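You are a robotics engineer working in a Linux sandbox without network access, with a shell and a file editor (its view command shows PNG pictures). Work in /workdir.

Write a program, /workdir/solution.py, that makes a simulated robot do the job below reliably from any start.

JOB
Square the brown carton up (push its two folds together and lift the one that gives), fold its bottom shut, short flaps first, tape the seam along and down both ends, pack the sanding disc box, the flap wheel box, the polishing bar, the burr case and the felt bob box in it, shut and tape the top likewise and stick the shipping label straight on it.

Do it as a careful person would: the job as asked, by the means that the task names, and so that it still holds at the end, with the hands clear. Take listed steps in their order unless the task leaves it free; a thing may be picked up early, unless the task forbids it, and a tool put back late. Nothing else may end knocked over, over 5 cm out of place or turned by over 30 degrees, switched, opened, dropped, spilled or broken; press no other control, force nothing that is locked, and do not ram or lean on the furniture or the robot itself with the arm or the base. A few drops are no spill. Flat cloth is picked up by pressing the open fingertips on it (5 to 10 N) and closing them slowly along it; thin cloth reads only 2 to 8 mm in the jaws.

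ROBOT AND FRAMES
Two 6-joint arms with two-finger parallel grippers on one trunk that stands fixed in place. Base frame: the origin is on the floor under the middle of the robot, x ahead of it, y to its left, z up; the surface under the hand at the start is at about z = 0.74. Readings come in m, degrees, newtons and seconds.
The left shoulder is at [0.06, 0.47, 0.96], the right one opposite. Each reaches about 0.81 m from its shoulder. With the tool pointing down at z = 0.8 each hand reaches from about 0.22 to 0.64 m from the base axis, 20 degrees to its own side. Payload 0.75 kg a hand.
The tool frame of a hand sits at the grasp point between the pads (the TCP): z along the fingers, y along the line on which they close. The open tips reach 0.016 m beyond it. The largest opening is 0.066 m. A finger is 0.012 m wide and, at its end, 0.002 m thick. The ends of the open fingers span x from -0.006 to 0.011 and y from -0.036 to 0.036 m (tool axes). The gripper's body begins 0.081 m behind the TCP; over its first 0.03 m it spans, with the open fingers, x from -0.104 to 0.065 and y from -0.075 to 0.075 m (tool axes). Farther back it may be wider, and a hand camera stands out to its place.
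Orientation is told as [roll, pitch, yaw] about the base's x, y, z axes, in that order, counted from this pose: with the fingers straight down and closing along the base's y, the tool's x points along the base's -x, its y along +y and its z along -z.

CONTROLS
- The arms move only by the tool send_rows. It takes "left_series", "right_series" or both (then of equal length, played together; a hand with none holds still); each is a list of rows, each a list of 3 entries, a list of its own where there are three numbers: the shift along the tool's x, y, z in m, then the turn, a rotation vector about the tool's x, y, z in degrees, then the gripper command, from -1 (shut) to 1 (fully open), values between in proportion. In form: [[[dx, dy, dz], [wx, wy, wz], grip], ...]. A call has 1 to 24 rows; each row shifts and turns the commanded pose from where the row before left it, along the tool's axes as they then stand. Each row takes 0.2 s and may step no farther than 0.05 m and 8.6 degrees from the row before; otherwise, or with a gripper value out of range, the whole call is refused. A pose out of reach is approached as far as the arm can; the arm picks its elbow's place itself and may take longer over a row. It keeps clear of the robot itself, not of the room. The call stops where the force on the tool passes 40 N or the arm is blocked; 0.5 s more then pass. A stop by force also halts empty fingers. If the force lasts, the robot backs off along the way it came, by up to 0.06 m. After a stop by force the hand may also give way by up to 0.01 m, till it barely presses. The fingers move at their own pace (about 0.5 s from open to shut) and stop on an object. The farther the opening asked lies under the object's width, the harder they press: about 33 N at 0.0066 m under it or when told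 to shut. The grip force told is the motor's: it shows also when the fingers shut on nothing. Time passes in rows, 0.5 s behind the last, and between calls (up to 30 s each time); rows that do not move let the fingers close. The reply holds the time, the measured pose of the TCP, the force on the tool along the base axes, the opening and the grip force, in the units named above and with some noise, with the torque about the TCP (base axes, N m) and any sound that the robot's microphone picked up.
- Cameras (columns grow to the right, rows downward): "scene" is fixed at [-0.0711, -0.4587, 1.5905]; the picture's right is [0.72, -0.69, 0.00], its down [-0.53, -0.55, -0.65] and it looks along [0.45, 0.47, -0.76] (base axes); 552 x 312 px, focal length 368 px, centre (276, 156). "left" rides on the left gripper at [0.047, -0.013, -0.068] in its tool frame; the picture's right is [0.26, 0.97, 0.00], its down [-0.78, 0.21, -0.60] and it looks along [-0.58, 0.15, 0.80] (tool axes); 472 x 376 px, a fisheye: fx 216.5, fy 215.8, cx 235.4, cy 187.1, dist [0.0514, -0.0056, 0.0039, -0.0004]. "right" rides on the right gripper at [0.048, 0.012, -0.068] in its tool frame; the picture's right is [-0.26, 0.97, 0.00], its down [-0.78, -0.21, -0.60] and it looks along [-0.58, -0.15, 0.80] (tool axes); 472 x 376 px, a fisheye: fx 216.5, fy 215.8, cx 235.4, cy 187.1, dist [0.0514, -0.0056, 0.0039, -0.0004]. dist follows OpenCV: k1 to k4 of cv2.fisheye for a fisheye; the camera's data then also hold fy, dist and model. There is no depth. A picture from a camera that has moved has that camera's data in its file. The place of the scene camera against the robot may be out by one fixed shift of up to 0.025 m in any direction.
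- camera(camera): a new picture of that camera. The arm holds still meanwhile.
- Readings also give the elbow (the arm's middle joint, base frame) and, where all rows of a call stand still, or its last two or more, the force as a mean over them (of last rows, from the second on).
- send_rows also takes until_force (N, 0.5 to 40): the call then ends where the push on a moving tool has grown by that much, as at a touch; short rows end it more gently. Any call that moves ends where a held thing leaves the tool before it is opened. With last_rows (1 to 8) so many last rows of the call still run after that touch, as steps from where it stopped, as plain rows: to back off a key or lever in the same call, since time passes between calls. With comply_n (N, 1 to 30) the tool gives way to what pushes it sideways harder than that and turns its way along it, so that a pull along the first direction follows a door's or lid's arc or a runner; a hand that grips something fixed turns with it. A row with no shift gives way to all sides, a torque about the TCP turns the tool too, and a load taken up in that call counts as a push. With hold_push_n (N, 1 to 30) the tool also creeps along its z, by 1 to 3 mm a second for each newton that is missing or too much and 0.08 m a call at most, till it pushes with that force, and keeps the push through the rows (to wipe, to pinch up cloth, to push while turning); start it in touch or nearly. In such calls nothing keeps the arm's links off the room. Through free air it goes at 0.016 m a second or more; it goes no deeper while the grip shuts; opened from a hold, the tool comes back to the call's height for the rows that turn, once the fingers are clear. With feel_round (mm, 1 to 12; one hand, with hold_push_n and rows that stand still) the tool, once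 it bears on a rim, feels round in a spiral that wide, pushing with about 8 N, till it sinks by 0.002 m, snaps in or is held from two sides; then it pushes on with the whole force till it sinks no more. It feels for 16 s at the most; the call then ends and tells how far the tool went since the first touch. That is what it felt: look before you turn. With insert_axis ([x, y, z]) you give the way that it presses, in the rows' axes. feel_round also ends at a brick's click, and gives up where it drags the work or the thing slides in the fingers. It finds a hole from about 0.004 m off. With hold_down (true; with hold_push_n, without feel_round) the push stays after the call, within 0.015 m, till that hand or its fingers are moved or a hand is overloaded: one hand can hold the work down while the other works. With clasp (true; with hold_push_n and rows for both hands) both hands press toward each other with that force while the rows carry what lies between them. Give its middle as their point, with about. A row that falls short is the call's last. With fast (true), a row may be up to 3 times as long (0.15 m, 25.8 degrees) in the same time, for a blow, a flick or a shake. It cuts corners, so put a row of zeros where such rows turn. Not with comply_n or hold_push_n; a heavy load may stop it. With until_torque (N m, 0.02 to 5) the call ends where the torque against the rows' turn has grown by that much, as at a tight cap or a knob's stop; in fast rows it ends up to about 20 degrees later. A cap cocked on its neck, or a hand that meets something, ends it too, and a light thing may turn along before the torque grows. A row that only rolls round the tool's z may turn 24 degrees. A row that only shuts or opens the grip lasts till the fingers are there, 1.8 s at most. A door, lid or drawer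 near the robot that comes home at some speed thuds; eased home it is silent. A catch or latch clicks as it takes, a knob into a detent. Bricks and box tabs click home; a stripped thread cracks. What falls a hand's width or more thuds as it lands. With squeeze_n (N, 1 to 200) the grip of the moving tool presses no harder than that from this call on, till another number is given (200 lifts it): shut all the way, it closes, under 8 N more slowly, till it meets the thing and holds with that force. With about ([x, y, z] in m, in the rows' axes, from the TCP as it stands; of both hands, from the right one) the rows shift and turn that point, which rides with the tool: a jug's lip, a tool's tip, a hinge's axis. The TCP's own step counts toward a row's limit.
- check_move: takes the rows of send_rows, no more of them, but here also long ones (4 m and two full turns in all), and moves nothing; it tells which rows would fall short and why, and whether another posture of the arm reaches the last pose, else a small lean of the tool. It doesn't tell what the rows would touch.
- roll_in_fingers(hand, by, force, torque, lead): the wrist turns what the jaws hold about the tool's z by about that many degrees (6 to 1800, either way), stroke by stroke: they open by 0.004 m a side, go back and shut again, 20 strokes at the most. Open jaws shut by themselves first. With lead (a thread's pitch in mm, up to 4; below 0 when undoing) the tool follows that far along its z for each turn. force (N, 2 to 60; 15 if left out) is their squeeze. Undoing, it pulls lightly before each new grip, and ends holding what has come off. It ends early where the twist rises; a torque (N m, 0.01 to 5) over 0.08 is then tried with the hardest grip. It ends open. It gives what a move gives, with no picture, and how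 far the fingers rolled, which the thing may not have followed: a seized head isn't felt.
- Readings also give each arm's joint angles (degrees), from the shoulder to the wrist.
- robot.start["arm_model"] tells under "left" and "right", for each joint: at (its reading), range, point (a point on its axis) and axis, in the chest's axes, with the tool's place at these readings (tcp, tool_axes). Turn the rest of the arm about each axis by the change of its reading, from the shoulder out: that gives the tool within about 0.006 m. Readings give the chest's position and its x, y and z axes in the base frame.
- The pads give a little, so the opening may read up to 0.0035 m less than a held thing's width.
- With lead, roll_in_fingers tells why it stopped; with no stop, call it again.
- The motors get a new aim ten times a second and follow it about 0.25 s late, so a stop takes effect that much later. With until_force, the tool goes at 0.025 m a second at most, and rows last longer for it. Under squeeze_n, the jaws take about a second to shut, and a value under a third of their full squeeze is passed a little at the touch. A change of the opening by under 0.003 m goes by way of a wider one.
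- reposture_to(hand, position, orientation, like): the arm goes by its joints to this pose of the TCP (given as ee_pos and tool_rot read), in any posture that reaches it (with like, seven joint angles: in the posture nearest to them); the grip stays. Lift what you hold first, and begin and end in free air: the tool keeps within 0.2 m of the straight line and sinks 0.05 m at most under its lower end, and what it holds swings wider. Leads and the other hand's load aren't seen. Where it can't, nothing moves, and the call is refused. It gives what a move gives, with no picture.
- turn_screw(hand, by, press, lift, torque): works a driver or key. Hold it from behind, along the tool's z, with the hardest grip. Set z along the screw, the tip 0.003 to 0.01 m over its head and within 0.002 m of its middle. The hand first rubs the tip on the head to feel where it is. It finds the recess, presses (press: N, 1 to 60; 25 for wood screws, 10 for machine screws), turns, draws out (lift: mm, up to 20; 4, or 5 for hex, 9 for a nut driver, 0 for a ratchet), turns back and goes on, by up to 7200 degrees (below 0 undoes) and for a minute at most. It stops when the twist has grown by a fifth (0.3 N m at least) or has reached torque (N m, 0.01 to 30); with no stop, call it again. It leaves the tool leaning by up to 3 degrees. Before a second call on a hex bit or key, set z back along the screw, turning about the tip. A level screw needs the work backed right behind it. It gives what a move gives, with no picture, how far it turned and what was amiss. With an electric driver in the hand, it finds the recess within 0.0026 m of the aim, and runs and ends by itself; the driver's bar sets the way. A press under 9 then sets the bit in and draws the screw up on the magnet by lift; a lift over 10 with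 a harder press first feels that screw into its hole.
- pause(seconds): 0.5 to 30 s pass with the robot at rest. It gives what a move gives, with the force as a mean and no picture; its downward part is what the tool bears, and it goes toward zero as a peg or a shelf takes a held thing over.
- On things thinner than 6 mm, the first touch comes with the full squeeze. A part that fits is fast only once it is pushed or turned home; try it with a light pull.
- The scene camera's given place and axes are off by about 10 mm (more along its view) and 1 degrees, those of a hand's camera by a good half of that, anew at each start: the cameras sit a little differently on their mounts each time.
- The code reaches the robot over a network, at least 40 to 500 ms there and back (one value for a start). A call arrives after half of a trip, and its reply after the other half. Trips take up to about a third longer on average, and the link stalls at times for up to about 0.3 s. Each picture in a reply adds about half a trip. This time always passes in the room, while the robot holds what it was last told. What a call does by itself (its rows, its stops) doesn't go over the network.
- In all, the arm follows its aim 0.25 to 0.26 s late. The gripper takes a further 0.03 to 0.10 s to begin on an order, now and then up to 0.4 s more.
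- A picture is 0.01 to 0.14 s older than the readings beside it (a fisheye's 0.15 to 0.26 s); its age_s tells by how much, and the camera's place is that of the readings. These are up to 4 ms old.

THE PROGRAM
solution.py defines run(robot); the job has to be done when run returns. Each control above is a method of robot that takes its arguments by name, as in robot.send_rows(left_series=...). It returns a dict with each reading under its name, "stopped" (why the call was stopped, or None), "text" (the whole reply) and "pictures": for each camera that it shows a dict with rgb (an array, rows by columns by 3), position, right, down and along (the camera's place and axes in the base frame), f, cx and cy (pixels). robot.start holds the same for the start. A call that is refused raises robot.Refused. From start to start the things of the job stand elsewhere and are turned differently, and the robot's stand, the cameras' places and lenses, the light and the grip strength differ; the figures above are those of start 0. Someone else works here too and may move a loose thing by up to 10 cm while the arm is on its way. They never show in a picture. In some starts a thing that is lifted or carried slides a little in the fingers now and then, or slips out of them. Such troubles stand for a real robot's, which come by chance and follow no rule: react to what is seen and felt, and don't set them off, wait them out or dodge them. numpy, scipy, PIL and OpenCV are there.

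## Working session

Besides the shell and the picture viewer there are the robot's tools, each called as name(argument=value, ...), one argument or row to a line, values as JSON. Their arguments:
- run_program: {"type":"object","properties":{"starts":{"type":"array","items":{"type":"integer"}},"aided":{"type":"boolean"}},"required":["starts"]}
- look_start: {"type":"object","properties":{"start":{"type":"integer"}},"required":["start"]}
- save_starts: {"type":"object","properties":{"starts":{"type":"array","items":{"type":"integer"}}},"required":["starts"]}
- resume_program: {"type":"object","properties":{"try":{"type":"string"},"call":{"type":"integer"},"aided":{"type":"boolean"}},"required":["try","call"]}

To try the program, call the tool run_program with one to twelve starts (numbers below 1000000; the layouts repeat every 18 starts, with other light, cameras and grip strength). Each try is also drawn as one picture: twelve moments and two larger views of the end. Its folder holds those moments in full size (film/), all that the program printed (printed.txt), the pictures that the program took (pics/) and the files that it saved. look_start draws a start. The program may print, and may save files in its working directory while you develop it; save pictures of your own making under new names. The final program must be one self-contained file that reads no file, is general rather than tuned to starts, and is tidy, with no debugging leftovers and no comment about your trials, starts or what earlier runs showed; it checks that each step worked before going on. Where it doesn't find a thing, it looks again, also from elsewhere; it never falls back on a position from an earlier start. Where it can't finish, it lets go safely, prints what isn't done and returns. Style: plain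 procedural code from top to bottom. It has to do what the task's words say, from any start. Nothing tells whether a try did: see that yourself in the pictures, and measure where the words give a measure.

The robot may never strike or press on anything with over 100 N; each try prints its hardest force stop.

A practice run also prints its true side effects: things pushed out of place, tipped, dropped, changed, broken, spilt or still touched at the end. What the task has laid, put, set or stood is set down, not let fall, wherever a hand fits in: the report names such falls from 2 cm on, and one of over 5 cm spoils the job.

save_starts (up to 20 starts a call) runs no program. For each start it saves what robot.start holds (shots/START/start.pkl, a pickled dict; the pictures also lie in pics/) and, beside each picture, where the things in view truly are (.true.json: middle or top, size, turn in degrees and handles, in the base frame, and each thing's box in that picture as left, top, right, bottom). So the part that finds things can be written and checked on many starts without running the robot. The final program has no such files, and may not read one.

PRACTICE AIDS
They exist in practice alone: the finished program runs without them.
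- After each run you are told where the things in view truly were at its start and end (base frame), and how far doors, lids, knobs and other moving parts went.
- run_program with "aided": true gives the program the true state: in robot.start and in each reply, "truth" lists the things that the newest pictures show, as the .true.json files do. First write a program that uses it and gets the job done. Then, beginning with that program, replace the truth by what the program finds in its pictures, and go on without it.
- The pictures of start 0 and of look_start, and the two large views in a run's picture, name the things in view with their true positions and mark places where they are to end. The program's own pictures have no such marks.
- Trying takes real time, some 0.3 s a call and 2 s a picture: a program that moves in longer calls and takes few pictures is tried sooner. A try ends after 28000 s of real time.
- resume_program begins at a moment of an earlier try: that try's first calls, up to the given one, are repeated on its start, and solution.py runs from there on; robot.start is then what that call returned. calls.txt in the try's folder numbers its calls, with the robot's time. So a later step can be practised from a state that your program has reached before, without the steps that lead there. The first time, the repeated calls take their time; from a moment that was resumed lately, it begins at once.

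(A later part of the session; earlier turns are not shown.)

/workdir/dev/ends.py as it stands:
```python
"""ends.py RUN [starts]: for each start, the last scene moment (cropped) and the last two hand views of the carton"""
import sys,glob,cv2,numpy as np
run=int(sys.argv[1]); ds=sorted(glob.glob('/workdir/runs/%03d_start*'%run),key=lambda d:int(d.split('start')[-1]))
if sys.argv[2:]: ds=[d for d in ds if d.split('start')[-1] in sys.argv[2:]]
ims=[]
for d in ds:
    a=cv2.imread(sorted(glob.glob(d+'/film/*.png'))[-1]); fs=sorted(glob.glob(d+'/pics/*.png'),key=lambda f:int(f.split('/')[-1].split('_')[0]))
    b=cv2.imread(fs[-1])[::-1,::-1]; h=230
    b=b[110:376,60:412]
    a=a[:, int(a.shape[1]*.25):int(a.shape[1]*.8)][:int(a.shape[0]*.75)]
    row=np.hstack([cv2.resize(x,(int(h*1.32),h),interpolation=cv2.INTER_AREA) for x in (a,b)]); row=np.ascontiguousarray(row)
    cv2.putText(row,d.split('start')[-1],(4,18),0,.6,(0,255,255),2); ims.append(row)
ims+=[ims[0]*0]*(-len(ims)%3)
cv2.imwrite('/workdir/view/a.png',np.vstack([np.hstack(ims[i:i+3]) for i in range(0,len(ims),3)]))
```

run_program(
  starts=[98,99,100,101,102,103,104,105,106,107,112,113],
  aided=false,
)

```text
start 98: the program ran to its end; ended at 1429 s after 470 calls; force stops 0; side effects: none; picture: runs/065_start98/film.png
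truly, at the start (base frame, m): sanding disc box middle [0.416, 0.315, 0.759], turned 57.0 degrees; brown carton inside top [0.427, 0.065, 0.818], turned -90.0 degrees; flap wheel box middle [0.44, 0.504, 0.758], turned 57.0 degrees; polishing bar middle [0.536, 0.335, 0.753], turned 146.0 degrees; burr case middle [0.432, -0.42, 0.751], turned 3.0 degrees; felt bob box middle [0.591, -0.437, 0.757], turned 32.0 degrees; shipping label middle [0.654, 0.286, 0.815], turned -124.0 degrees; brown carton back bottom flap middle [0.382, -0.085, 0.751], turned to 0.0 degrees (shut 90.0, open 0.0); brown carton back wall middle [0.468, -0.085, 0.751], turned to 178.0 degrees (shut 90.0, open 0.0); brown carton front bottom flap middle [0.382, 0.065, 0.742], turned to 0.0 degrees (shut 90.0, open 0.0); brown carton left bottom flap middle [0.386, 0.1, 0.748], turned to 0.0 degrees (shut 90.0, open 0.0); brown carton back top flap middle [0.555, -0.085, 0.751], turned to 0.0 degrees (shut 90.0, open 0.0); brown carton left wall middle [0.469, 0.1, 0.748], turned to 2.0 degrees (shut 90.0, open 0.0); brown carton left top flap middle [0.551, 0.1, 0.748], turned to 0.0 degrees (shut 90.0, open 0.0); brown carton front top flap middle [0.555, 0.065, 0.742], turned to 0.0 degrees (shut 90.0, open 0.0); red tape gun middle [0.603, -0.281, 0.769], turned 7.0 degrees
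truly, at the end (base frame, m): brown carton middle [0.546, -0.013, 0.79], turned -86.0 degrees; sanding disc box middle [0.443, -0.091, 0.766], turned 96.0 degrees; brown carton inside top [0.469, -0.018, 0.748], turned -86.0 degrees; flap wheel box middle [0.503, 0.039, 0.765], turned 98.0 degrees; polishing bar middle [0.51, -0.064, 0.76], turned 90.0 degrees; burr case middle [0.433, -0.017, 0.756], turned 92.0 degrees; felt bob box middle [0.429, 0.052, 0.764], turned 93.0 degrees; shipping label middle [0.654, 0.286, 0.815], turned -124.0 degrees; brown carton right wall middle [0.477, -0.13, 0.79], turned to 89.8 degrees (shut 90.0, open 0.0); brown carton right top flap middle [0.474, -0.093, 0.842], turned to 77.9 degrees (shut 90.0, open 0.0); red tape gun middle [0.608, -0.286, 0.769], turned 4.0 degrees; brown carton left wall middle [0.462, 0.093, 0.79], turned to 89.8 degrees (shut 90.0, open 0.0); brown carton left top flap middle [0.464, 0.056, 0.841], turned to 79.2 degrees (shut 90.0, open 0.0); brown carton back top flap middle [0.368, -0.026, 0.867], turned to -39.6 degrees (shut 90.0, open 0.0)
truly, parts that move: brown carton back bottom flap turns from 90 (shut) to 0 (open) degrees: 0 at the start, 0 to 90.3 on the way, 90 at the end; brown carton back wall turns from 90 (shut) to 0 (open) degrees: 178 at the start, 45 to 178 on the way, 90.2 at the end; brown carton front bottom flap turns from 90 (shut) to 0 (open) degrees: 0 at the start, 0 to 90.3 on the way, 90 at the end; brown carton left bottom flap turns from 90 (shut) to 0 (open) degrees: 0 at the start, 0 to 134 on the way, 89.7 at the end; brown carton back top flap turns from 90 (shut) to 0 (open) degrees: 0 at the start, -77.9 to 1.3 on the way, -39.6 at the end; brown carton left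 wall turns from 90 (shut) to 0 (open) degrees: 2 at the start, 2 to 135 on the way, 89.8 at the end; brown carton left top flap turns from 90 (shut) to 0 (open) degrees: 0 at the start, 0 to 131.1 on the way, 79.2 at the end; brown carton front top flap turns from 90 (shut) to 0 (open) degrees: 0 at the start, -77.7 to 2.7 on the way, -39.3 at the end
Stopped, as the carton does not take the shape that it should. Not done: folding the short top flaps, folding the long top flaps, taping the top, sticking the label on, putting the tape gun back.

start 99: the program ran to its end; ended at 1846 s after 529 calls; force stops 0; side effects: none; picture: runs/065_start99/film.png
truly, at the start (base frame, m): sanding disc box middle [0.353, 0.426, 0.759], turned -76.0 degrees; brown carton inside top [0.403, 0.181, 0.818], turned -117.0 degrees; flap wheel box middle [0.295, 0.521, 0.758], turned -171.0 degrees; polishing bar middle [0.406, 0.56, 0.753], turned 131.0 degrees; burr case middle [0.323, -0.317, 0.751], turned -84.0 degrees; felt bob box middle [0.427, -0.337, 0.757], turned -28.0 degrees; shipping label middle [0.52, 0.491, 0.815], turned -77.0 degrees; brown carton back bottom flap middle [0.295, 0.067, 0.751], turned to 0.0 degrees (shut 90.0, open 0.0); brown carton back wall middle [0.372, 0.028, 0.751], turned to 178.0 degrees (shut 90.0, open 0.0); brown carton left bottom flap middle [0.382, 0.23, 0.748], turned to 0.0 degrees (shut 90.0, open 0.0); brown carton back top flap middle [0.449, -0.011, 0.751], turned to 0.0 degrees (shut 90.0, open 0.0); brown carton front bottom flap middle [0.363, 0.201, 0.742], turned to 0.0 degrees (shut 90.0, open 0.0); red tape gun middle [0.456, -0.154, 0.769], turned 8.0 degrees; brown carton left wall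 middle [0.456, 0.193, 0.748], turned to 2.0 degrees (shut 90.0, open 0.0); brown carton front top flap middle [0.517, 0.123, 0.742], turned to 0.0 degrees (shut 90.0, open 0.0); label feeder middle [0.557, 0.5, 0.777], turned -77.0 degrees
truly, at the end (base frame, m): brown carton inside top [0.363, 0.029, 0.748], turned -26.0 degrees; shipping label middle [0.379, 0.062, 0.84], turned -116.0 degrees; label feeder middle [0.557, 0.5, 0.777], turned -77.0 degrees; depth sleeve middle [0.465, -0.77, 0.797], turned -90.0 degrees; red tape gun middle [0.456, -0.157, 0.769], turned 5.0 degrees; brown carton front top flap middle [0.38, 0.063, 0.838], turned to 90.3 degrees (shut 90.0, open 0.0); brown carton left wall middle [0.263, 0.077, 0.79], turned to 89.9 degrees (shut 90.0, open 0.0); wooden block middle [0.38, -0.805, 0.749], turned -95.0 degrees
truly, parts that move: brown carton back bottom flap turns from 90 (shut) to 0 (open) degrees: 0 at the start, 0 to 90.4 on the way, 90 at the end; brown carton back wall turns from 90 (shut) to 0 (open) degrees: 178 at the start, 45 to 178 on the way, 90.1 at the end; brown carton left bottom flap turns from 90 (shut) to 0 (open) degrees: 0 at the start, 0 to 133.5 on the way, 89.7 at the end; brown carton back top flap turns from 90 (shut) to 0 (open) degrees: 0 at the start, -76.9 to 90.3 on the way, 90.1 at the end; brown carton front bottom flap turns from 90 (shut) to 0 (open) degrees: 0 at the start, 0 to 90.4 on the way, 90 at the end; brown carton left wall turns from 90 (shut) to 0 (open) degrees: 2 at the start, 2 to 135 on the way, 89.9 at the end; brown carton front top flap turns from 90 (shut) to 0 (open) degrees: 0 at the start, -81.3 to 90.3 on the way, 90.3 at the end; brown carton left top flap turns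 from 90 (shut) to 0 (open) degrees: 0 at the start, 0 to 131.1 on the way, 90 at the end

start 100: the program ran to its end; ended at 1581 s after 478 calls; force stops 0; side effects: none; picture: runs/065_start100/film.png
truly, at the start (base frame, m): brown carton middle [0.345, 0.1, 0.742], turned -90.0 degrees; sanding disc box middle [0.363, 0.309, 0.759], turned 42.0 degrees; brown carton inside top [0.303, 0.1, 0.818], turned -90.0 degrees; flap wheel box middle [0.246, 0.445, 0.758], turned -136.0 degrees; polishing bar middle [0.561, 0.139, 0.753], turned -170.0 degrees; burr case middle [0.283, -0.48, 0.751], turned 35.0 degrees; felt bob box middle [0.391, -0.41, 0.757], turned -14.0 degrees; shipping label middle [0.473, 0.345, 0.815], turned -90.0 degrees; label feeder middle [0.511, 0.345, 0.777], turned -90.0 degrees; brown carton back wall middle [0.345, -0.05, 0.751], turned to 178.0 degrees (shut 90.0, open 0.0); brown carton back top flap middle [0.431, -0.05, 0.751], turned to 0.0 degrees (shut 90.0, open 0.0); brown carton back bottom flap middle [0.259, -0.05, 0.751], turned to 0.0 degrees (shut 90.0, open 0.0); brown carton left top flap middle [0.427, 0.135, 0.748], turned to 0.0 degrees (shut 90.0, open 0.0); brown carton left wall middle [0.345, 0.135, 0.748], turned to 2.0 degrees (shut 90.0, open 0.0); red tape gun middle [0.364, -0.265, 0.769], turned 0.0 degrees; brown carton front top flap middle [0.431, 0.1, 0.742], turned to 0.0 degrees (shut 90.0, open 0.0)
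truly, at the end (base frame, m): brown carton middle [0.468, 0.003, 0.79], turned -36.0 degrees; shipping label middle [0.445, -0.027, 0.84], turned -127.0 degrees; red tape gun middle [0.366, -0.268, 0.769], turned -2.0 degrees; label feeder middle [0.511, 0.345, 0.777], turned -90.0 degrees; brown carton back wall middle [0.378, -0.122, 0.79], turned to 90.1 degrees (shut 90.0, open 0.0); brown carton back top flap middle [0.4, -0.091, 0.838], turned to 90.1 degrees (shut 90.0, open 0.0); brown carton back bottom flap middle [0.4, -0.091, 0.742], turned to 90.0 degrees (shut 90.0, open 0.0)
truly, parts that move: brown carton back wall turns from 90 (shut) to 0 (open) degrees: 178 at the start, 45 to 178 on the way, 90.1 at the end; brown carton back top flap turns from 90 (shut) to 0 (open) degrees: 0 at the start, -79.1 to 90.3 on the way, 90.1 at the end; brown carton back bottom flap turns from 90 (shut) to 0 (open) degrees: 0 at the start, 0 to 90.3 on the way, 90 at the end; brown carton left top flap turns from 90 (shut) to 0 (open) degrees: 0 at the start, 0 to 131.1 on the way, 90 at the end; brown carton left wall turns from 90 (shut) to 0 (open) degrees: 2 at the start, 2 to 135 on the way, 89.9 at the end; brown carton front top flap turns from 90 (shut) to 0 (open) degrees: 0 at the start, -83.4 to 90.3 on the way, 90.3 at the end; brown carton left bottom flap turns from 90 (shut) to 0 (open) degrees: 0 at the start, 0 to 133.4 on the way, 89.7 at the end; brown carton front bottom flap turns from 90 (shut) to 0 (open) degrees: 0 at the start, 0 to 90.3 on the way, 90 at the end

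start 101: the program ran to its end; ended at 1541 s after 456 calls; force stops 0; side effects: none; picture: runs/065_start101/film.png
truly, at the start (base frame, m): sanding disc box middle [0.395, 0.35, 0.759], turned 22.0 degrees; brown carton inside top [0.353, 0.1, 0.818], turned -90.0 degrees; flap wheel box middle [0.293, 0.277, 0.758], turned 104.0 degrees; polishing bar middle [0.311, 0.498, 0.753], turned 170.0 degrees; burr case middle [0.326, -0.464, 0.751], turned -60.0 degrees; felt bob box middle [0.416, -0.443, 0.757], turned -136.0 degrees; shipping label middle [0.523, 0.345, 0.815], turned -90.0 degrees; brown carton back bottom flap middle [0.309, -0.05, 0.751], turned to 0.0 degrees (shut 90.0, open 0.0); brown carton back wall middle [0.395, -0.05, 0.751], turned to 178.0 degrees (shut 90.0, open 0.0); brown carton back top flap middle [0.481, -0.05, 0.751], turned to 0.0 degrees (shut 90.0, open 0.0); brown carton front bottom flap middle [0.309, 0.1, 0.742], turned to 0.0 degrees (shut 90.0, open 0.0); red tape gun middle [0.414, -0.265, 0.769], turned 0.0 degrees; brown carton left bottom flap middle [0.313, 0.135, 0.748], turned to 0.0 degrees (shut 90.0, open 0.0); brown carton left wall middle [0.395, 0.135, 0.748], turned to 2.0 degrees (shut 90.0, open 0.0); label feeder middle [0.561, 0.345, 0.777], turned -90.0 degrees; brown carton front top flap middle [0.481, 0.1, 0.742], turned to 0.0 degrees (shut 90.0, open 0.0)
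truly, at the end (base frame, m): brown carton middle [0.46, 0.011, 0.79], turned -36.0 degrees; brown carton inside top [0.415, -0.052, 0.748], turned -36.0 degrees; shipping label middle [0.435, -0.02, 0.84], turned -126.0 degrees; red tape gun middle [0.41, -0.264, 0.769], turned -1.0 degrees; label feeder middle [0.561, 0.345, 0.777], turned -90.0 degrees; brown carton back wall middle [0.37, -0.114, 0.79], turned to 90.1 degrees (shut 90.0, open 0.0); brown carton back top flap middle [0.393, -0.083, 0.838], turned to 90.1 degrees (shut 90.0, open 0.0)
truly, parts that move: brown carton back bottom flap turns from 90 (shut) to 0 (open) degrees: 0 at the start, 0 to 90.3 on the way, 90 at the end; brown carton back wall turns from 90 (shut) to 0 (open) degrees: 178 at the start, 45 to 178 on the way, 90.1 at the end; brown carton back top flap turns from 90 (shut) to 0 (open) degrees: 0 at the start, -75.6 to 90.3 on the way, 90.1 at the end; brown carton front bottom flap turns from 90 (shut) to 0 (open) degrees: 0 at the start, 0 to 90.3 on the way, 90 at the end; brown carton left bottom flap turns from 90 (shut) to 0 (open) degrees: 0 at the start, 0 to 133.6 on the way, 89.7 at the end; brown carton left wall turns from 90 (shut) to 0 (open) degrees: 2 at the start, 2 to 135 on the way, 89.9 at the end; brown carton front top flap turns from 90 (shut) to 0 (open) degrees: 0 at the start, -78.2 to 90.3 on the way, 90.3 at the end; brown carton left top flap turns from 90 (shut) to 0 (open) degrees: 0 at the start, 0 to 131.1 on the way, 90 at the end

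start 102: the program ran to its end; ended at 1771 s after 497 calls; force stops 0; side effects: none; picture: runs/065_start102/film.png
truly, at the start (base frame, m): brown carton middle [0.399, 0.196, 0.742], turned -55.0 degrees; sanding disc box middle [0.264, 0.371, 0.759], turned -70.0 degrees; brown carton inside top [0.365, 0.171, 0.818], turned -55.0 degrees; flap wheel box middle [0.327, 0.499, 0.758], turned 169.0 degrees; polishing bar middle [0.468, 0.369, 0.753], turned 161.0 degrees; burr case middle [0.441, -0.332, 0.751], turned 153.0 degrees; felt bob box middle [0.444, -0.452, 0.757], turned 104.0 degrees; shipping label middle [0.601, 0.327, 0.815], turned -80.0 degrees; brown carton left top flap middle [0.446, 0.272, 0.748], turned to 0.0 degrees (shut 90.0, open 0.0); brown carton left wall middle [0.379, 0.224, 0.748], turned to 2.0 degrees (shut 90.0, open 0.0); brown carton front top flap middle [0.47, 0.245, 0.742], turned to 0.0 degrees (shut 90.0, open 0.0); label feeder middle [0.639, 0.333, 0.777], turned -80.0 degrees; brown carton left bottom flap middle [0.311, 0.177, 0.748], turned to 0.0 degrees (shut 90.0, open 0.0); depth sleeve middle [0.465, -0.87, 0.797], turned -90.0 degrees; brown carton front bottom flap middle [0.329, 0.146, 0.742], turned to 0.0 degrees (shut 90.0, open 0.0); depth sleeve middle [0.465, -0.93, 0.797], turned -90.0 degrees
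truly, at the end (base frame, m): brown carton middle [0.388, 0.046, 0.79], turned -29.0 degrees; brown carton inside top [0.35, -0.021, 0.748], turned -29.0 degrees; shipping label middle [0.366, 0.01, 0.84], turned -121.0 degrees; label feeder middle [0.639, 0.333, 0.777], turned -80.0 degrees; brown carton back wall middle [0.312, -0.088, 0.79], turned to 89.9 degrees (shut 90.0, open 0.0); brown carton back top flap middle [0.331, -0.055, 0.838], turned to 90.1 degrees (shut 90.0, open 0.0); red tape gun middle [0.502, -0.158, 0.769], turned 18.0 degrees; brown carton right top flap middle [0.414, -0.057, 0.834], turned to 90.0 degrees (shut 90.0, open 0.0); brown carton right wall middle [0.447, -0.076, 0.79], turned to 90.2 degrees (shut 90.0, open 0.0)
truly, parts that move: brown carton left top flap turns from 90 (shut) to 0 (open) degrees: 0 at the start, 0 to 131.1 on the way, 90 at the end; brown carton left wall turns from 90 (shut) to 0 (open) degrees: 2 at the start, 2 to 135 on the way, 90.2 at the end; brown carton front top flap turns from 90 (shut) to 0 (open) degrees: 0 at the start, -80.6 to 90.3 on the way, 90.3 at the end; brown carton left bottom flap turns from 90 (shut) to 0 (open) degrees: 0 at the start, 0 to 133.4 on the way, 89.7 at the end; brown carton front bottom flap turns from 90 (shut) to 0 (open) degrees: 0 at the start, 0 to 90.3 on the way, 90 at the end; brown carton back bottom flap turns from 90 (shut) to 0 (open) degrees: 0 at the start, 0 to 90.3 on the way, 90 at the end; brown carton back wall turns from 90 (shut) to 0 (open) degrees: 178 at the start, 45 to 178 on the way, 89.9 at the end; brown carton right bottom flap turns from 90 (shut) to 0 (open) degrees: -0 at the start, -0 to 134.1 on the way, 89.7 at the end

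start 103: the program ran to its end; ended at 1597 s after 471 calls; force stops 0; side effects: none; picture: runs/065_start103/film.png
truly, at the start (base frame, m): brown carton middle [0.345, 0.15, 0.742], turned -90.0 degrees; sanding disc box middle [0.244, 0.519, 0.759], turned 133.0 degrees; brown carton inside top [0.303, 0.15, 0.818], turned -90.0 degrees; flap wheel box middle [0.354, 0.532, 0.758], turned -36.0 degrees; polishing bar middle [0.556, 0.234, 0.753], turned 130.0 degrees; burr case middle [0.271, -0.387, 0.751], turned 114.0 degrees; felt bob box middle [0.384, -0.366, 0.757], turned -19.0 degrees; shipping label middle [0.473, 0.395, 0.815], turned -90.0 degrees; brown carton back bottom flap middle [0.259, 0.0, 0.751], turned to 0.0 degrees (shut 90.0, open 0.0); brown carton back wall middle [0.345, 0.0, 0.751], turned to 178.0 degrees (shut 90.0, open 0.0); brown carton front bottom flap middle [0.259, 0.15, 0.742], turned to 0.0 degrees (shut 90.0, open 0.0); brown carton back top flap middle [0.431, 0.0, 0.751], turned to 0.0 degrees (shut 90.0, open 0.0); brown carton left bottom flap middle [0.263, 0.185, 0.748], turned to 0.0 degrees (shut 90.0, open 0.0); brown carton left wall middle [0.345, 0.185, 0.748], turned to 2.0 degrees (shut 90.0, open 0.0); brown carton front top flap middle [0.431, 0.15, 0.742], turned to 0.0 degrees (shut 90.0, open 0.0); brown carton left top flap middle [0.428, 0.185, 0.748], turned to 0.0 degrees (shut 90.0, open 0.0)
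truly, at the end (base frame, m): brown carton middle [0.443, 0.035, 0.79], turned -32.0 degrees; brown carton inside top [0.402, -0.029, 0.748], turned -32.0 degrees; shipping label middle [0.422, 0.002, 0.84], turned -123.0 degrees; label feeder middle [0.511, 0.395, 0.777], turned -90.0 degrees; red tape gun middle [0.362, -0.214, 0.769], turned 0.0 degrees; brown carton back wall middle [0.361, -0.094, 0.79], turned to 90.1 degrees (shut 90.0, open 0.0); brown carton back top flap middle [0.381, -0.062, 0.838], turned to 90.1 degrees (shut 90.0, open 0.0); depth sleeve middle [0.415, -0.82, 0.797], turned -90.0 degrees
truly, parts that move: brown carton back bottom flap turns from 90 (shut) to 0 (open) degrees: 0 at the start, 0 to 90.3 on the way, 90 at the end; brown carton back wall turns from 90 (shut) to 0 (open) degrees: 178 at the start, 45 to 178 on the way, 90.1 at the end; brown carton front bottom flap turns from 90 (shut) to 0 (open) degrees: 0 at the start, 0 to 90.4 on the way, 90 at the end; brown carton back top flap turns from 90 (shut) to 0 (open) degrees: 0 at the start, -79 to 90.3 on the way, 90.1 at the end; brown carton left bottom flap turns from 90 (shut) to 0 (open) degrees: 0 at the start, 0 to 133.4 on the way, 89.7 at the end; brown carton left wall turns from 90 (shut) to 0 (open) degrees: 2 at the start, 2 to 135 on the way, 89.9 at the end; brown carton front top flap turns from 90 (shut) to 0 (open) degrees: 0 at the start, -84.4 to 90.3 on the way, 90.3 at the end; brown carton left top flap turns from 90 (shut) to 0 (open) degrees: 0 at the start, 0 to 129.1 on the way, 90 at the end

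start 104: the program ran to its end; ended at 1672 s after 518 calls; force stops 0; side effects: none; picture: runs/065_start104/film.png
truly, at the start (base frame, m): brown carton middle [0.345, 0.1, 0.742], turned -90.0 degrees; sanding disc box middle [0.409, 0.462, 0.759], turned -44.0 degrees; brown carton inside top [0.303, 0.1, 0.818], turned -90.0 degrees; flap wheel box middle [0.303, 0.465, 0.758], turned -175.0 degrees; polishing bar middle [0.288, 0.364, 0.753], turned -20.0 degrees; burr case middle [0.417, -0.425, 0.751], turned 176.0 degrees; felt bob box middle [0.298, -0.477, 0.757], turned -67.0 degrees; shipping label middle [0.473, 0.345, 0.815], turned -90.0 degrees; label feeder middle [0.511, 0.345, 0.777], turned -90.0 degrees; brown carton back bottom flap middle [0.259, -0.05, 0.751], turned to 0.0 degrees (shut 90.0, open 0.0); brown carton back wall middle [0.345, -0.05, 0.751], turned to 178.0 degrees (shut 90.0, open 0.0); brown carton left wall middle [0.345, 0.135, 0.748], turned to 2.0 degrees (shut 90.0, open 0.0); brown carton left bottom flap middle [0.263, 0.135, 0.748], turned to 0.0 degrees (shut 90.0, open 0.0); brown carton left top flap middle [0.427, 0.135, 0.748], turned to 0.0 degrees (shut 90.0, open 0.0); brown carton back top flap middle [0.431, -0.05, 0.751], turned to 0.0 degrees (shut 90.0, open 0.0); brown carton front bottom flap middle [0.259, 0.1, 0.742], turned to 0.0 degrees (shut 90.0, open 0.0)
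truly, at the end (base frame, m): brown carton middle [0.461, 0.003, 0.79], turned -36.0 degrees; sanding disc box middle [0.377, 0.014, 0.766], turned -30.0 degrees; shipping label middle [0.437, -0.029, 0.84], turned -127.0 degrees; red tape gun middle [0.36, -0.265, 0.769], turned 0.0 degrees; label feeder middle [0.511, 0.345, 0.777], turned -90.0 degrees; brown carton back wall middle [0.371, -0.122, 0.79], turned to 90.9 degrees (shut 90.0, open 0.0); brown carton back top flap middle [0.394, -0.092, 0.838], turned to 90.1 degrees (shut 90.0, open 0.0); brown carton right top flap middle [0.475, -0.104, 0.834], turned to 90.0 degrees (shut 90.0, open 0.0); brown carton right wall middle [0.506, -0.126, 0.79], turned to 89.1 degrees (shut 90.0, open 0.0); brown carton back bottom flap middle [0.394, -0.092, 0.742], turned to 90.0 degrees (shut 90.0, open 0.0)
truly, parts that move: brown carton back bottom flap turns from 90 (shut) to 0 (open) degrees: 0 at the start, 0 to 90.4 on the way, 90 at the end; brown carton back wall turns from 90 (shut) to 0 (open) degrees: 178 at the start, 45 to 178 on the way, 90.9 at the end; brown carton left wall turns from 90 (shut) to 0 (open) degrees: 2 at the start, 2 to 135.1 on the way, 89.1 at the end; brown carton left bottom flap turns from 90 (shut) to 0 (open) degrees: 0 at the start, 0 to 133.9 on the way, 89.7 at the end; brown carton left top flap turns from 90 (shut) to 0 (open) degrees: 0 at the start, 0 to 129.1 on the way, 90 at the end; brown carton back top flap turns from 90 (shut) to 0 (open) degrees: 0 at the start, -79.3 to 90.3 on the way, 90.1 at the end; brown carton front bottom flap turns from 90 (shut) to 0 (open) degrees: 0 at the start, 0 to 90.4 on the way, 90 at the end; brown carton front top flap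 turns from 90 (shut) to 0 (open) degrees: 0 at the start, -78.1 to 90.3 on the way, 90.3 at the end

start 105: the program ran to its end; ended at 1785 s after 525 calls; force stops 0; side effects: none; picture: runs/065_start105/film.png
truly, at the start (base frame, m): brown carton middle [0.378, 0.161, 0.742], turned -117.0 degrees; sanding disc box middle [0.357, 0.542, 0.759], turned -1.0 degrees; brown carton inside top [0.34, 0.18, 0.818], turned -117.0 degrees; flap wheel box middle [0.432, 0.366, 0.758], turned -82.0 degrees; polishing bar middle [0.296, 0.375, 0.753], turned 18.0 degrees; burr case middle [0.284, -0.327, 0.751], turned -142.0 degrees; felt bob box middle [0.439, -0.347, 0.757], turned -140.0 degrees; shipping label middle [0.545, 0.382, 0.815], turned -100.0 degrees; brown carton back wall middle [0.31, 0.027, 0.751], turned to 178.0 degrees (shut 90.0, open 0.0); brown carton back bottom flap middle [0.233, 0.066, 0.751], turned to 0.0 degrees (shut 90.0, open 0.0); brown carton back top flap middle [0.387, -0.011, 0.751], turned to 0.0 degrees (shut 90.0, open 0.0); brown carton front bottom flap middle [0.301, 0.2, 0.742], turned to 0.0 degrees (shut 90.0, open 0.0); brown carton left wall middle [0.393, 0.193, 0.748], turned to 2.0 degrees (shut 90.0, open 0.0); brown carton front top flap middle [0.455, 0.122, 0.742], turned to 0.0 degrees (shut 90.0, open 0.0); brown carton left bottom flap middle [0.32, 0.23, 0.748], turned to 0.0 degrees (shut 90.0, open 0.0); label feeder middle [0.583, 0.376, 0.777], turned -100.0 degrees
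truly, at the end (base frame, m): brown carton middle [0.419, 0.064, 0.79], turned -30.0 degrees; brown carton inside top [0.382, -0.003, 0.748], turned -30.0 degrees; shipping label middle [0.398, 0.028, 0.84], turned -121.0 degrees; red tape gun middle [0.359, -0.199, 0.769], turned -3.0 degrees; label feeder middle [0.583, 0.376, 0.777], turned -100.0 degrees; depth sleeve middle [0.415, -0.82, 0.797], turned -90.0 degrees; brown carton back wall middle [0.344, -0.07, 0.79], turned to 90.1 degrees (shut 90.0, open 0.0); brown carton back top flap middle [0.362, -0.036, 0.838], turned to 90.1 degrees (shut 90.0, open 0.0)
truly, parts that move: brown carton back wall turns from 90 (shut) to 0 (open) degrees: 178 at the start, 45 to 178 on the way, 90.1 at the end; brown carton back bottom flap turns from 90 (shut) to 0 (open) degrees: 0 at the start, 0 to 90.3 on the way, 90 at the end; brown carton back top flap turns from 90 (shut) to 0 (open) degrees: 0 at the start, -75.5 to 90.3 on the way, 90.1 at the end; brown carton front bottom flap turns from 90 (shut) to 0 (open) degrees: 0 at the start, 0 to 90.3 on the way, 90 at the end; brown carton left wall turns from 90 (shut) to 0 (open) degrees: 2 at the start, 2 to 135 on the way, 89.9 at the end; brown carton front top flap turns from 90 (shut) to 0 (open) degrees: 0 at the start, -79.9 to 90.3 on the way, 90.3 at the end; brown carton left bottom flap turns from 90 (shut) to 0 (open) degrees: 0 at the start, 0 to 133.4 on the way, 89.7 at the end; brown carton left top flap turns from 90 (shut) to 0 (open) degrees: 0 at the start, 0 to 131.1 on the way, 90 at the end

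start 106: the program ran to its end; ended at 1653 s after 477 calls; force stops 0; side effects: none; picture: runs/065_start106/film.png
truly, at the start (base frame, m): brown carton middle [0.386, 0.11, 0.742], turned -76.0 degrees; sanding disc box middle [0.26, 0.32, 0.759], turned 106.0 degrees; brown carton inside top [0.345, 0.1, 0.818], turned -76.0 degrees; flap wheel box middle [0.262, 0.44, 0.758], turned 68.0 degrees; polishing bar middle [0.364, 0.487, 0.753], turned -63.0 degrees; burr case middle [0.24, -0.41, 0.751], turned -150.0 degrees; felt bob box middle [0.439, -0.403, 0.757], turned -22.0 degrees; shipping label middle [0.388, 0.333, 0.815], turned -94.0 degrees; brown carton back bottom flap middle [0.339, -0.057, 0.751], turned to 0.0 degrees (shut 90.0, open 0.0); brown carton back wall middle [0.422, -0.035, 0.751], turned to 178.0 degrees (shut 90.0, open 0.0); label feeder middle [0.426, 0.33, 0.777], turned -94.0 degrees; red tape gun middle [0.383, -0.23, 0.769], turned -5.0 degrees; brown carton back top flap middle [0.506, -0.014, 0.751], turned to 0.0 degrees (shut 90.0, open 0.0); brown carton front bottom flap middle [0.302, 0.089, 0.742], turned to 0.0 degrees (shut 90.0, open 0.0); brown carton left bottom flap middle [0.297, 0.124, 0.748], turned to 0.0 degrees (shut 90.0, open 0.0); brown carton left wall middle [0.377, 0.144, 0.748], turned to 2.0 degrees (shut 90.0, open 0.0)
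truly, at the end (base frame, m): brown carton middle [0.422, 0.032, 0.79], turned -33.0 degrees; shipping label middle [0.403, 0.003, 0.84], turned -122.0 degrees; label feeder middle [0.426, 0.33, 0.777], turned -94.0 degrees; red tape gun middle [0.381, -0.23, 0.769], turned -5.0 degrees; brown carton back wall middle [0.338, -0.097, 0.79], turned to 89.8 degrees (shut 90.0, open 0.0); brown carton back top flap middle [0.359, -0.065, 0.838], turned to 90.0 degrees (shut 90.0, open 0.0); brown carton right top flap middle [0.442, -0.072, 0.834], turned to 89.9 degrees (shut 90.0, open 0.0); brown carton right wall middle [0.474, -0.093, 0.79], turned to 90.2 degrees (shut 90.0, open 0.0)
truly, parts that move: brown carton back bottom flap turns from 90 (shut) to 0 (open) degrees: 0 at the start, 0 to 90.4 on the way, 90 at the end; brown carton back wall turns from 90 (shut) to 0 (open) degrees: 178 at the start, 45 to 178 on the way, 89.8 at the end; brown carton back top flap turns from 90 (shut) to 0 (open) degrees: 0 at the start, -76.2 to 90.3 on the way, 90 at the end; brown carton front bottom flap turns from 90 (shut) to 0 (open) degrees: 0 at the start, 0 to 90.4 on the way, 90 at the end; brown carton left bottom flap turns from 90 (shut) to 0 (open) degrees: 0 at the start, 0 to 133.6 on the way, 89.7 at the end; brown carton left wall turns from 90 (shut) to 0 (open) degrees: 2 at the start, 2 to 135 on the way, 90.2 at the end; brown carton left top flap turns from 90 (shut) to 0 (open) degrees: 0 at the start, 0 to 131.1 on the way, 89.9 at the end; brown carton front top flap turns from 90 (shut) to 0 (open) degrees: 0 at the start, -80.6 to 90.3 on the way, 90.2 at the end

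start 107: the program ran to its end; ended at 1580 s after 486 calls; force stops 0; side effects: none; picture: runs/065_start107/film.png
truly, at the start (base frame, m): sanding disc box middle [0.358, 0.492, 0.759], turned -22.0 degrees; brown carton inside top [0.366, 0.016, 0.819], turned -120.0 degrees; flap wheel box middle [0.304, 0.261, 0.758], turned -178.0 degrees; polishing bar middle [0.438, 0.361, 0.753], turned -140.0 degrees; burr case middle [0.399, -0.452, 0.751], turned 97.0 degrees; felt bob box middle [0.504, -0.432, 0.757], turned 75.0 degrees; shipping label middle [0.548, 0.3, 0.815], turned -76.0 degrees; brown carton back wall middle [0.329, -0.135, 0.751], turned to 178.0 degrees (shut 90.0, open 0.0); brown carton back bottom flap middle [0.254, -0.092, 0.751], turned to 0.0 degrees (shut 90.0, open 0.0); brown carton back top flap middle [0.404, -0.177, 0.751], turned to 0.1 degrees (shut 90.0, open 0.0); brown carton front bottom flap middle [0.328, 0.038, 0.742], turned to 0.0 degrees (shut 90.0, open 0.0); brown carton left wall middle [0.42, 0.026, 0.749], turned to 2.0 degrees (shut 90.0, open 0.0); brown carton front top flap middle [0.478, -0.047, 0.742], turned to 0.0 degrees (shut 90.0, open 0.0); brown carton left bottom flap middle [0.348, 0.067, 0.749], turned to 0.0 degrees (shut 90.0, open 0.0); brown carton left top flap middle [0.492, -0.015, 0.749], turned to 0.0 degrees (shut 90.0, open 0.0); red tape gun middle [0.512, -0.254, 0.769], turned -9.0 degrees
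truly, at the end (base frame, m): brown carton middle [0.444, 0.011, 0.79], turned -35.0 degrees; brown carton inside top [0.399, -0.051, 0.748], turned -35.0 degrees; shipping label middle [0.422, -0.019, 0.84], turned -126.0 degrees; red tape gun middle [0.509, -0.253, 0.769], turned -10.0 degrees; label feeder middle [0.585, 0.31, 0.777], turned -76.0 degrees; brown carton back wall middle [0.356, -0.115, 0.79], turned to 90.6 degrees (shut 90.0, open 0.0); brown carton back top flap middle [0.378, -0.084, 0.838], turned to 90.1 degrees (shut 90.0, open 0.0); brown carton right wall middle [0.491, -0.116, 0.79], turned to 89.4 degrees (shut 90.0, open 0.0)
truly, parts that move: brown carton back wall turns from 90 (shut) to 0 (open) degrees: 178 at the start, 45 to 178 on the way, 90.6 at the end; brown carton back bottom flap turns from 90 (shut) to 0 (open) degrees: 0 at the start, 0 to 90.3 on the way, 90 at the end; brown carton back top flap turns from 90 (shut) to 0 (open) degrees: 0.1 at the start, -76.8 to 90.3 on the way, 90.1 at the end; brown carton front bottom flap turns from 90 (shut) to 0 (open) degrees: 0 at the start, 0 to 90.3 on the way, 90 at the end; brown carton left wall turns from 90 (shut) to 0 (open) degrees: 2 at the start, 2 to 135 on the way, 89.4 at the end; brown carton front top flap turns from 90 (shut) to 0 (open) degrees: 0 at the start, -80.4 to 90.3 on the way, 90.3 at the end; brown carton left bottom flap turns from 90 (shut) to 0 (open) degrees: 0 at the start, 0 to 133.8 on the way, 89.7 at the end; brown carton left top flap turns from 90 (shut) to 0 (open) degrees: 0 at the start, 0 to 131.1 on the way, 90 at the end

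start 112: the program ran to its end; ended at 1837 s after 542 calls; force stops 0; side effects: none; picture: runs/065_start112/film.png
truly, at the start (base frame, m): brown carton middle [0.354, 0.065, 0.742], turned -89.0 degrees; sanding disc box middle [0.634, 0.216, 0.759], turned -54.0 degrees; brown carton inside top [0.312, 0.064, 0.818], turned -89.0 degrees; flap wheel box middle [0.425, 0.462, 0.758], turned 178.0 degrees; polishing bar middle [0.556, 0.298, 0.753], turned -2.0 degrees; burr case middle [0.477, -0.419, 0.751], turned -56.0 degrees; felt bob box middle [0.363, -0.397, 0.757], turned -36.0 degrees; shipping label middle [0.595, 0.429, 0.815], turned -96.0 degrees; brown carton back wall middle [0.358, -0.085, 0.751], turned to 178.0 degrees (shut 90.0, open 0.0); brown carton back bottom flap middle [0.271, -0.087, 0.751], turned to 0.0 degrees (shut 90.0, open 0.0); brown carton back top flap middle [0.444, -0.083, 0.751], turned to 0.0 degrees (shut 90.0, open 0.0); brown carton front bottom flap middle [0.268, 0.063, 0.742], turned to 0.0 degrees (shut 90.0, open 0.0); brown carton left wall middle [0.354, 0.1, 0.748], turned to 2.0 degrees (shut 90.0, open 0.0); brown carton front top flap middle [0.441, 0.067, 0.742], turned to 0.0 degrees (shut 90.0, open 0.0); brown carton left bottom flap middle [0.271, 0.098, 0.748], turned to 0.0 degrees (shut 90.0, open 0.0); brown carton left top flap middle [0.436, 0.102, 0.748], turned to 0.0 degrees (shut 90.0, open 0.0)
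truly, at the end (base frame, m): shipping label middle [0.426, -0.013, 0.84], turned -123.0 degrees; label feeder middle [0.633, 0.425, 0.777], turned -96.0 degrees; brown carton back wall middle [0.365, -0.112, 0.79], turned to 90.2 degrees (shut 90.0, open 0.0); brown carton back top flap middle [0.385, -0.08, 0.838], turned to 90.1 degrees (shut 90.0, open 0.0); brown carton right top flap middle [0.468, -0.086, 0.834], turned to 90.0 degrees (shut 90.0, open 0.0); red tape gun middle [0.573, -0.212, 0.769], turned -3.0 degrees; brown carton right wall middle [0.5, -0.107, 0.79], turned to 89.8 degrees (shut 90.0, open 0.0)
truly, parts that move: brown carton back wall turns from 90 (shut) to 0 (open) degrees: 178 at the start, 45 to 178 on the way, 90.2 at the end; brown carton back bottom flap turns from 90 (shut) to 0 (open) degrees: 0 at the start, 0 to 90.3 on the way, 90 at the end; brown carton back top flap turns from 90 (shut) to 0 (open) degrees: 0 at the start, -79.7 to 90.3 on the way, 90.1 at the end; brown carton front bottom flap turns from 90 (shut) to 0 (open) degrees: 0 at the start, 0 to 90.3 on the way, 90 at the end; brown carton left wall turns from 90 (shut) to 0 (open) degrees: 2 at the start, 2 to 135 on the way, 89.8 at the end; brown carton front top flap turns from 90 (shut) to 0 (open) degrees: 0 at the start, -82.7 to 90.3 on the way, 90.3 at the end; brown carton left bottom flap turns from 90 (shut) to 0 (open) degrees: 0 at the start, 0 to 133.3 on the way, 89.7 at the end; brown carton left top flap turns from 90 (shut) to 0 (open) degrees: 0 at the start, 0 to 131.1 on the way, 90 at the end

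start 113: the program ran to its end; ended at 1674 s after 533 calls; force stops 0; side effects: none; picture: runs/065_start113/film.png
truly, at the start (base frame, m): brown carton middle [0.314, 0.129, 0.742], turned -80.0 degrees; sanding disc box middle [0.217, 0.325, 0.759], turned -117.0 degrees; brown carton inside top [0.273, 0.121, 0.818], turned -80.0 degrees; flap wheel box middle [0.332, 0.39, 0.758], turned 84.0 degrees; polishing bar middle [0.242, 0.57, 0.753], turned -93.0 degrees; burr case middle [0.422, -0.354, 0.751], turned 5.0 degrees; felt bob box middle [0.224, -0.393, 0.757], turned -86.0 degrees; shipping label middle [0.479, 0.358, 0.815], turned -105.0 degrees; label feeder middle [0.516, 0.348, 0.777], turned -105.0 degrees; brown carton left top flap middle [0.389, 0.178, 0.748], turned to 0.0 degrees (shut 90.0, open 0.0); brown carton left wall middle [0.308, 0.163, 0.748], turned to 2.0 degrees (shut 90.0, open 0.0); brown carton left bottom flap middle [0.227, 0.149, 0.748], turned to 0.0 degrees (shut 90.0, open 0.0); brown carton front top flap middle [0.399, 0.144, 0.742], turned to 0.0 degrees (shut 90.0, open 0.0); red tape gun middle [0.42, -0.195, 0.769], turned 2.0 degrees; brown carton front bottom flap middle [0.229, 0.113, 0.742], turned to 0.0 degrees (shut 90.0, open 0.0); depth sleeve middle [0.415, -0.82, 0.797], turned -90.0 degrees
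truly, at the end (base frame, m): brown carton middle [0.419, 0.071, 0.79], turned -29.0 degrees; brown carton inside top [0.382, 0.004, 0.748], turned -29.0 degrees; shipping label middle [0.395, 0.037, 0.84], turned -118.0 degrees; label feeder middle [0.516, 0.348, 0.777], turned -105.0 degrees; red tape gun middle [0.427, -0.196, 0.769], turned 2.0 degrees; depth sleeve middle [0.415, -0.82, 0.797], turned -90.0 degrees; brown carton back wall middle [0.345, -0.063, 0.79], turned to 90.2 degrees (shut 90.0, open 0.0); brown carton left top flap middle [0.318, 0.04, 0.834], turned to 90.0 degrees (shut 90.0, open 0.0); brown carton left wall middle [0.284, 0.058, 0.79], turned to 89.8 degrees (shut 90.0, open 0.0)
truly, parts that move: brown carton left top flap turns from 90 (shut) to 0 (open) degrees: 0 at the start, 0 to 131.1 on the way, 90 at the end; brown carton left wall turns from 90 (shut) to 0 (open) degrees: 2 at the start, 2 to 135.1 on the way, 89.8 at the end; brown carton left bottom flap turns from 90 (shut) to 0 (open) degrees: 0 at the start, 0 to 133.8 on the way, 89.7 at the end; brown carton front top flap turns from 90 (shut) to 0 (open) degrees: 0 at the start, -84.3 to 90.3 on the way, 90.3 at the end; brown carton front bottom flap turns from 90 (shut) to 0 (open) degrees: 0 at the start, 0 to 90.4 on the way, 90 at the end; brown carton right wall turns from 90 (shut) to 0 (open) degrees: 2 at the start, 2 to 135.1 on the way, 89.8 at the end; brown carton right bottom flap turns from 90 (shut) to 0 (open) degrees: -0 at the start, -0 to 133.5 on the way, 89.7 at the end; brown carton back wall turns from 90 (shut) to 0 (open) degrees: 178 at the start, 45 to 178 on the way, 90.2 at the end
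```

```bash
cd /workdir && python dev/ends.py 65 && ls runs/065_start98 && cat runs/065_start98/printed.txt | head -20 && tail -20 runs/065_start98/calls.txt
```

```text
calls.txt
film
film.png
pics
printed.txt
solution.py
Stopped, as the carton does not take the shape that it should. Not done: folding the short top flaps, folding the long top flaps, taping the top, sticking the label on, putting the tape gun back.
451 1369.8 s send_rows
452 1369.8 s camera
453 1369.9 s camera
454 1379.8 s send_rows
455 1380.9 s reposture_to
456 1382.0 s send_rows
457 1383.1 s reposture_to
458 1386.4 s send_rows
459 1387.8 s send_rows
460 1393.2 s send_rows
461 1395.0 s send_rows
462 1407.5 s pause
463 1410.7 s send_rows
464 1414.2 s send_rows
465 1415.2 s reposture_to
466 1416.2 s reposture_to
467 1418.8 s send_rows
468 1418.8 s camera
469 1419.0 s camera
470 1428.7 s send_rows
```

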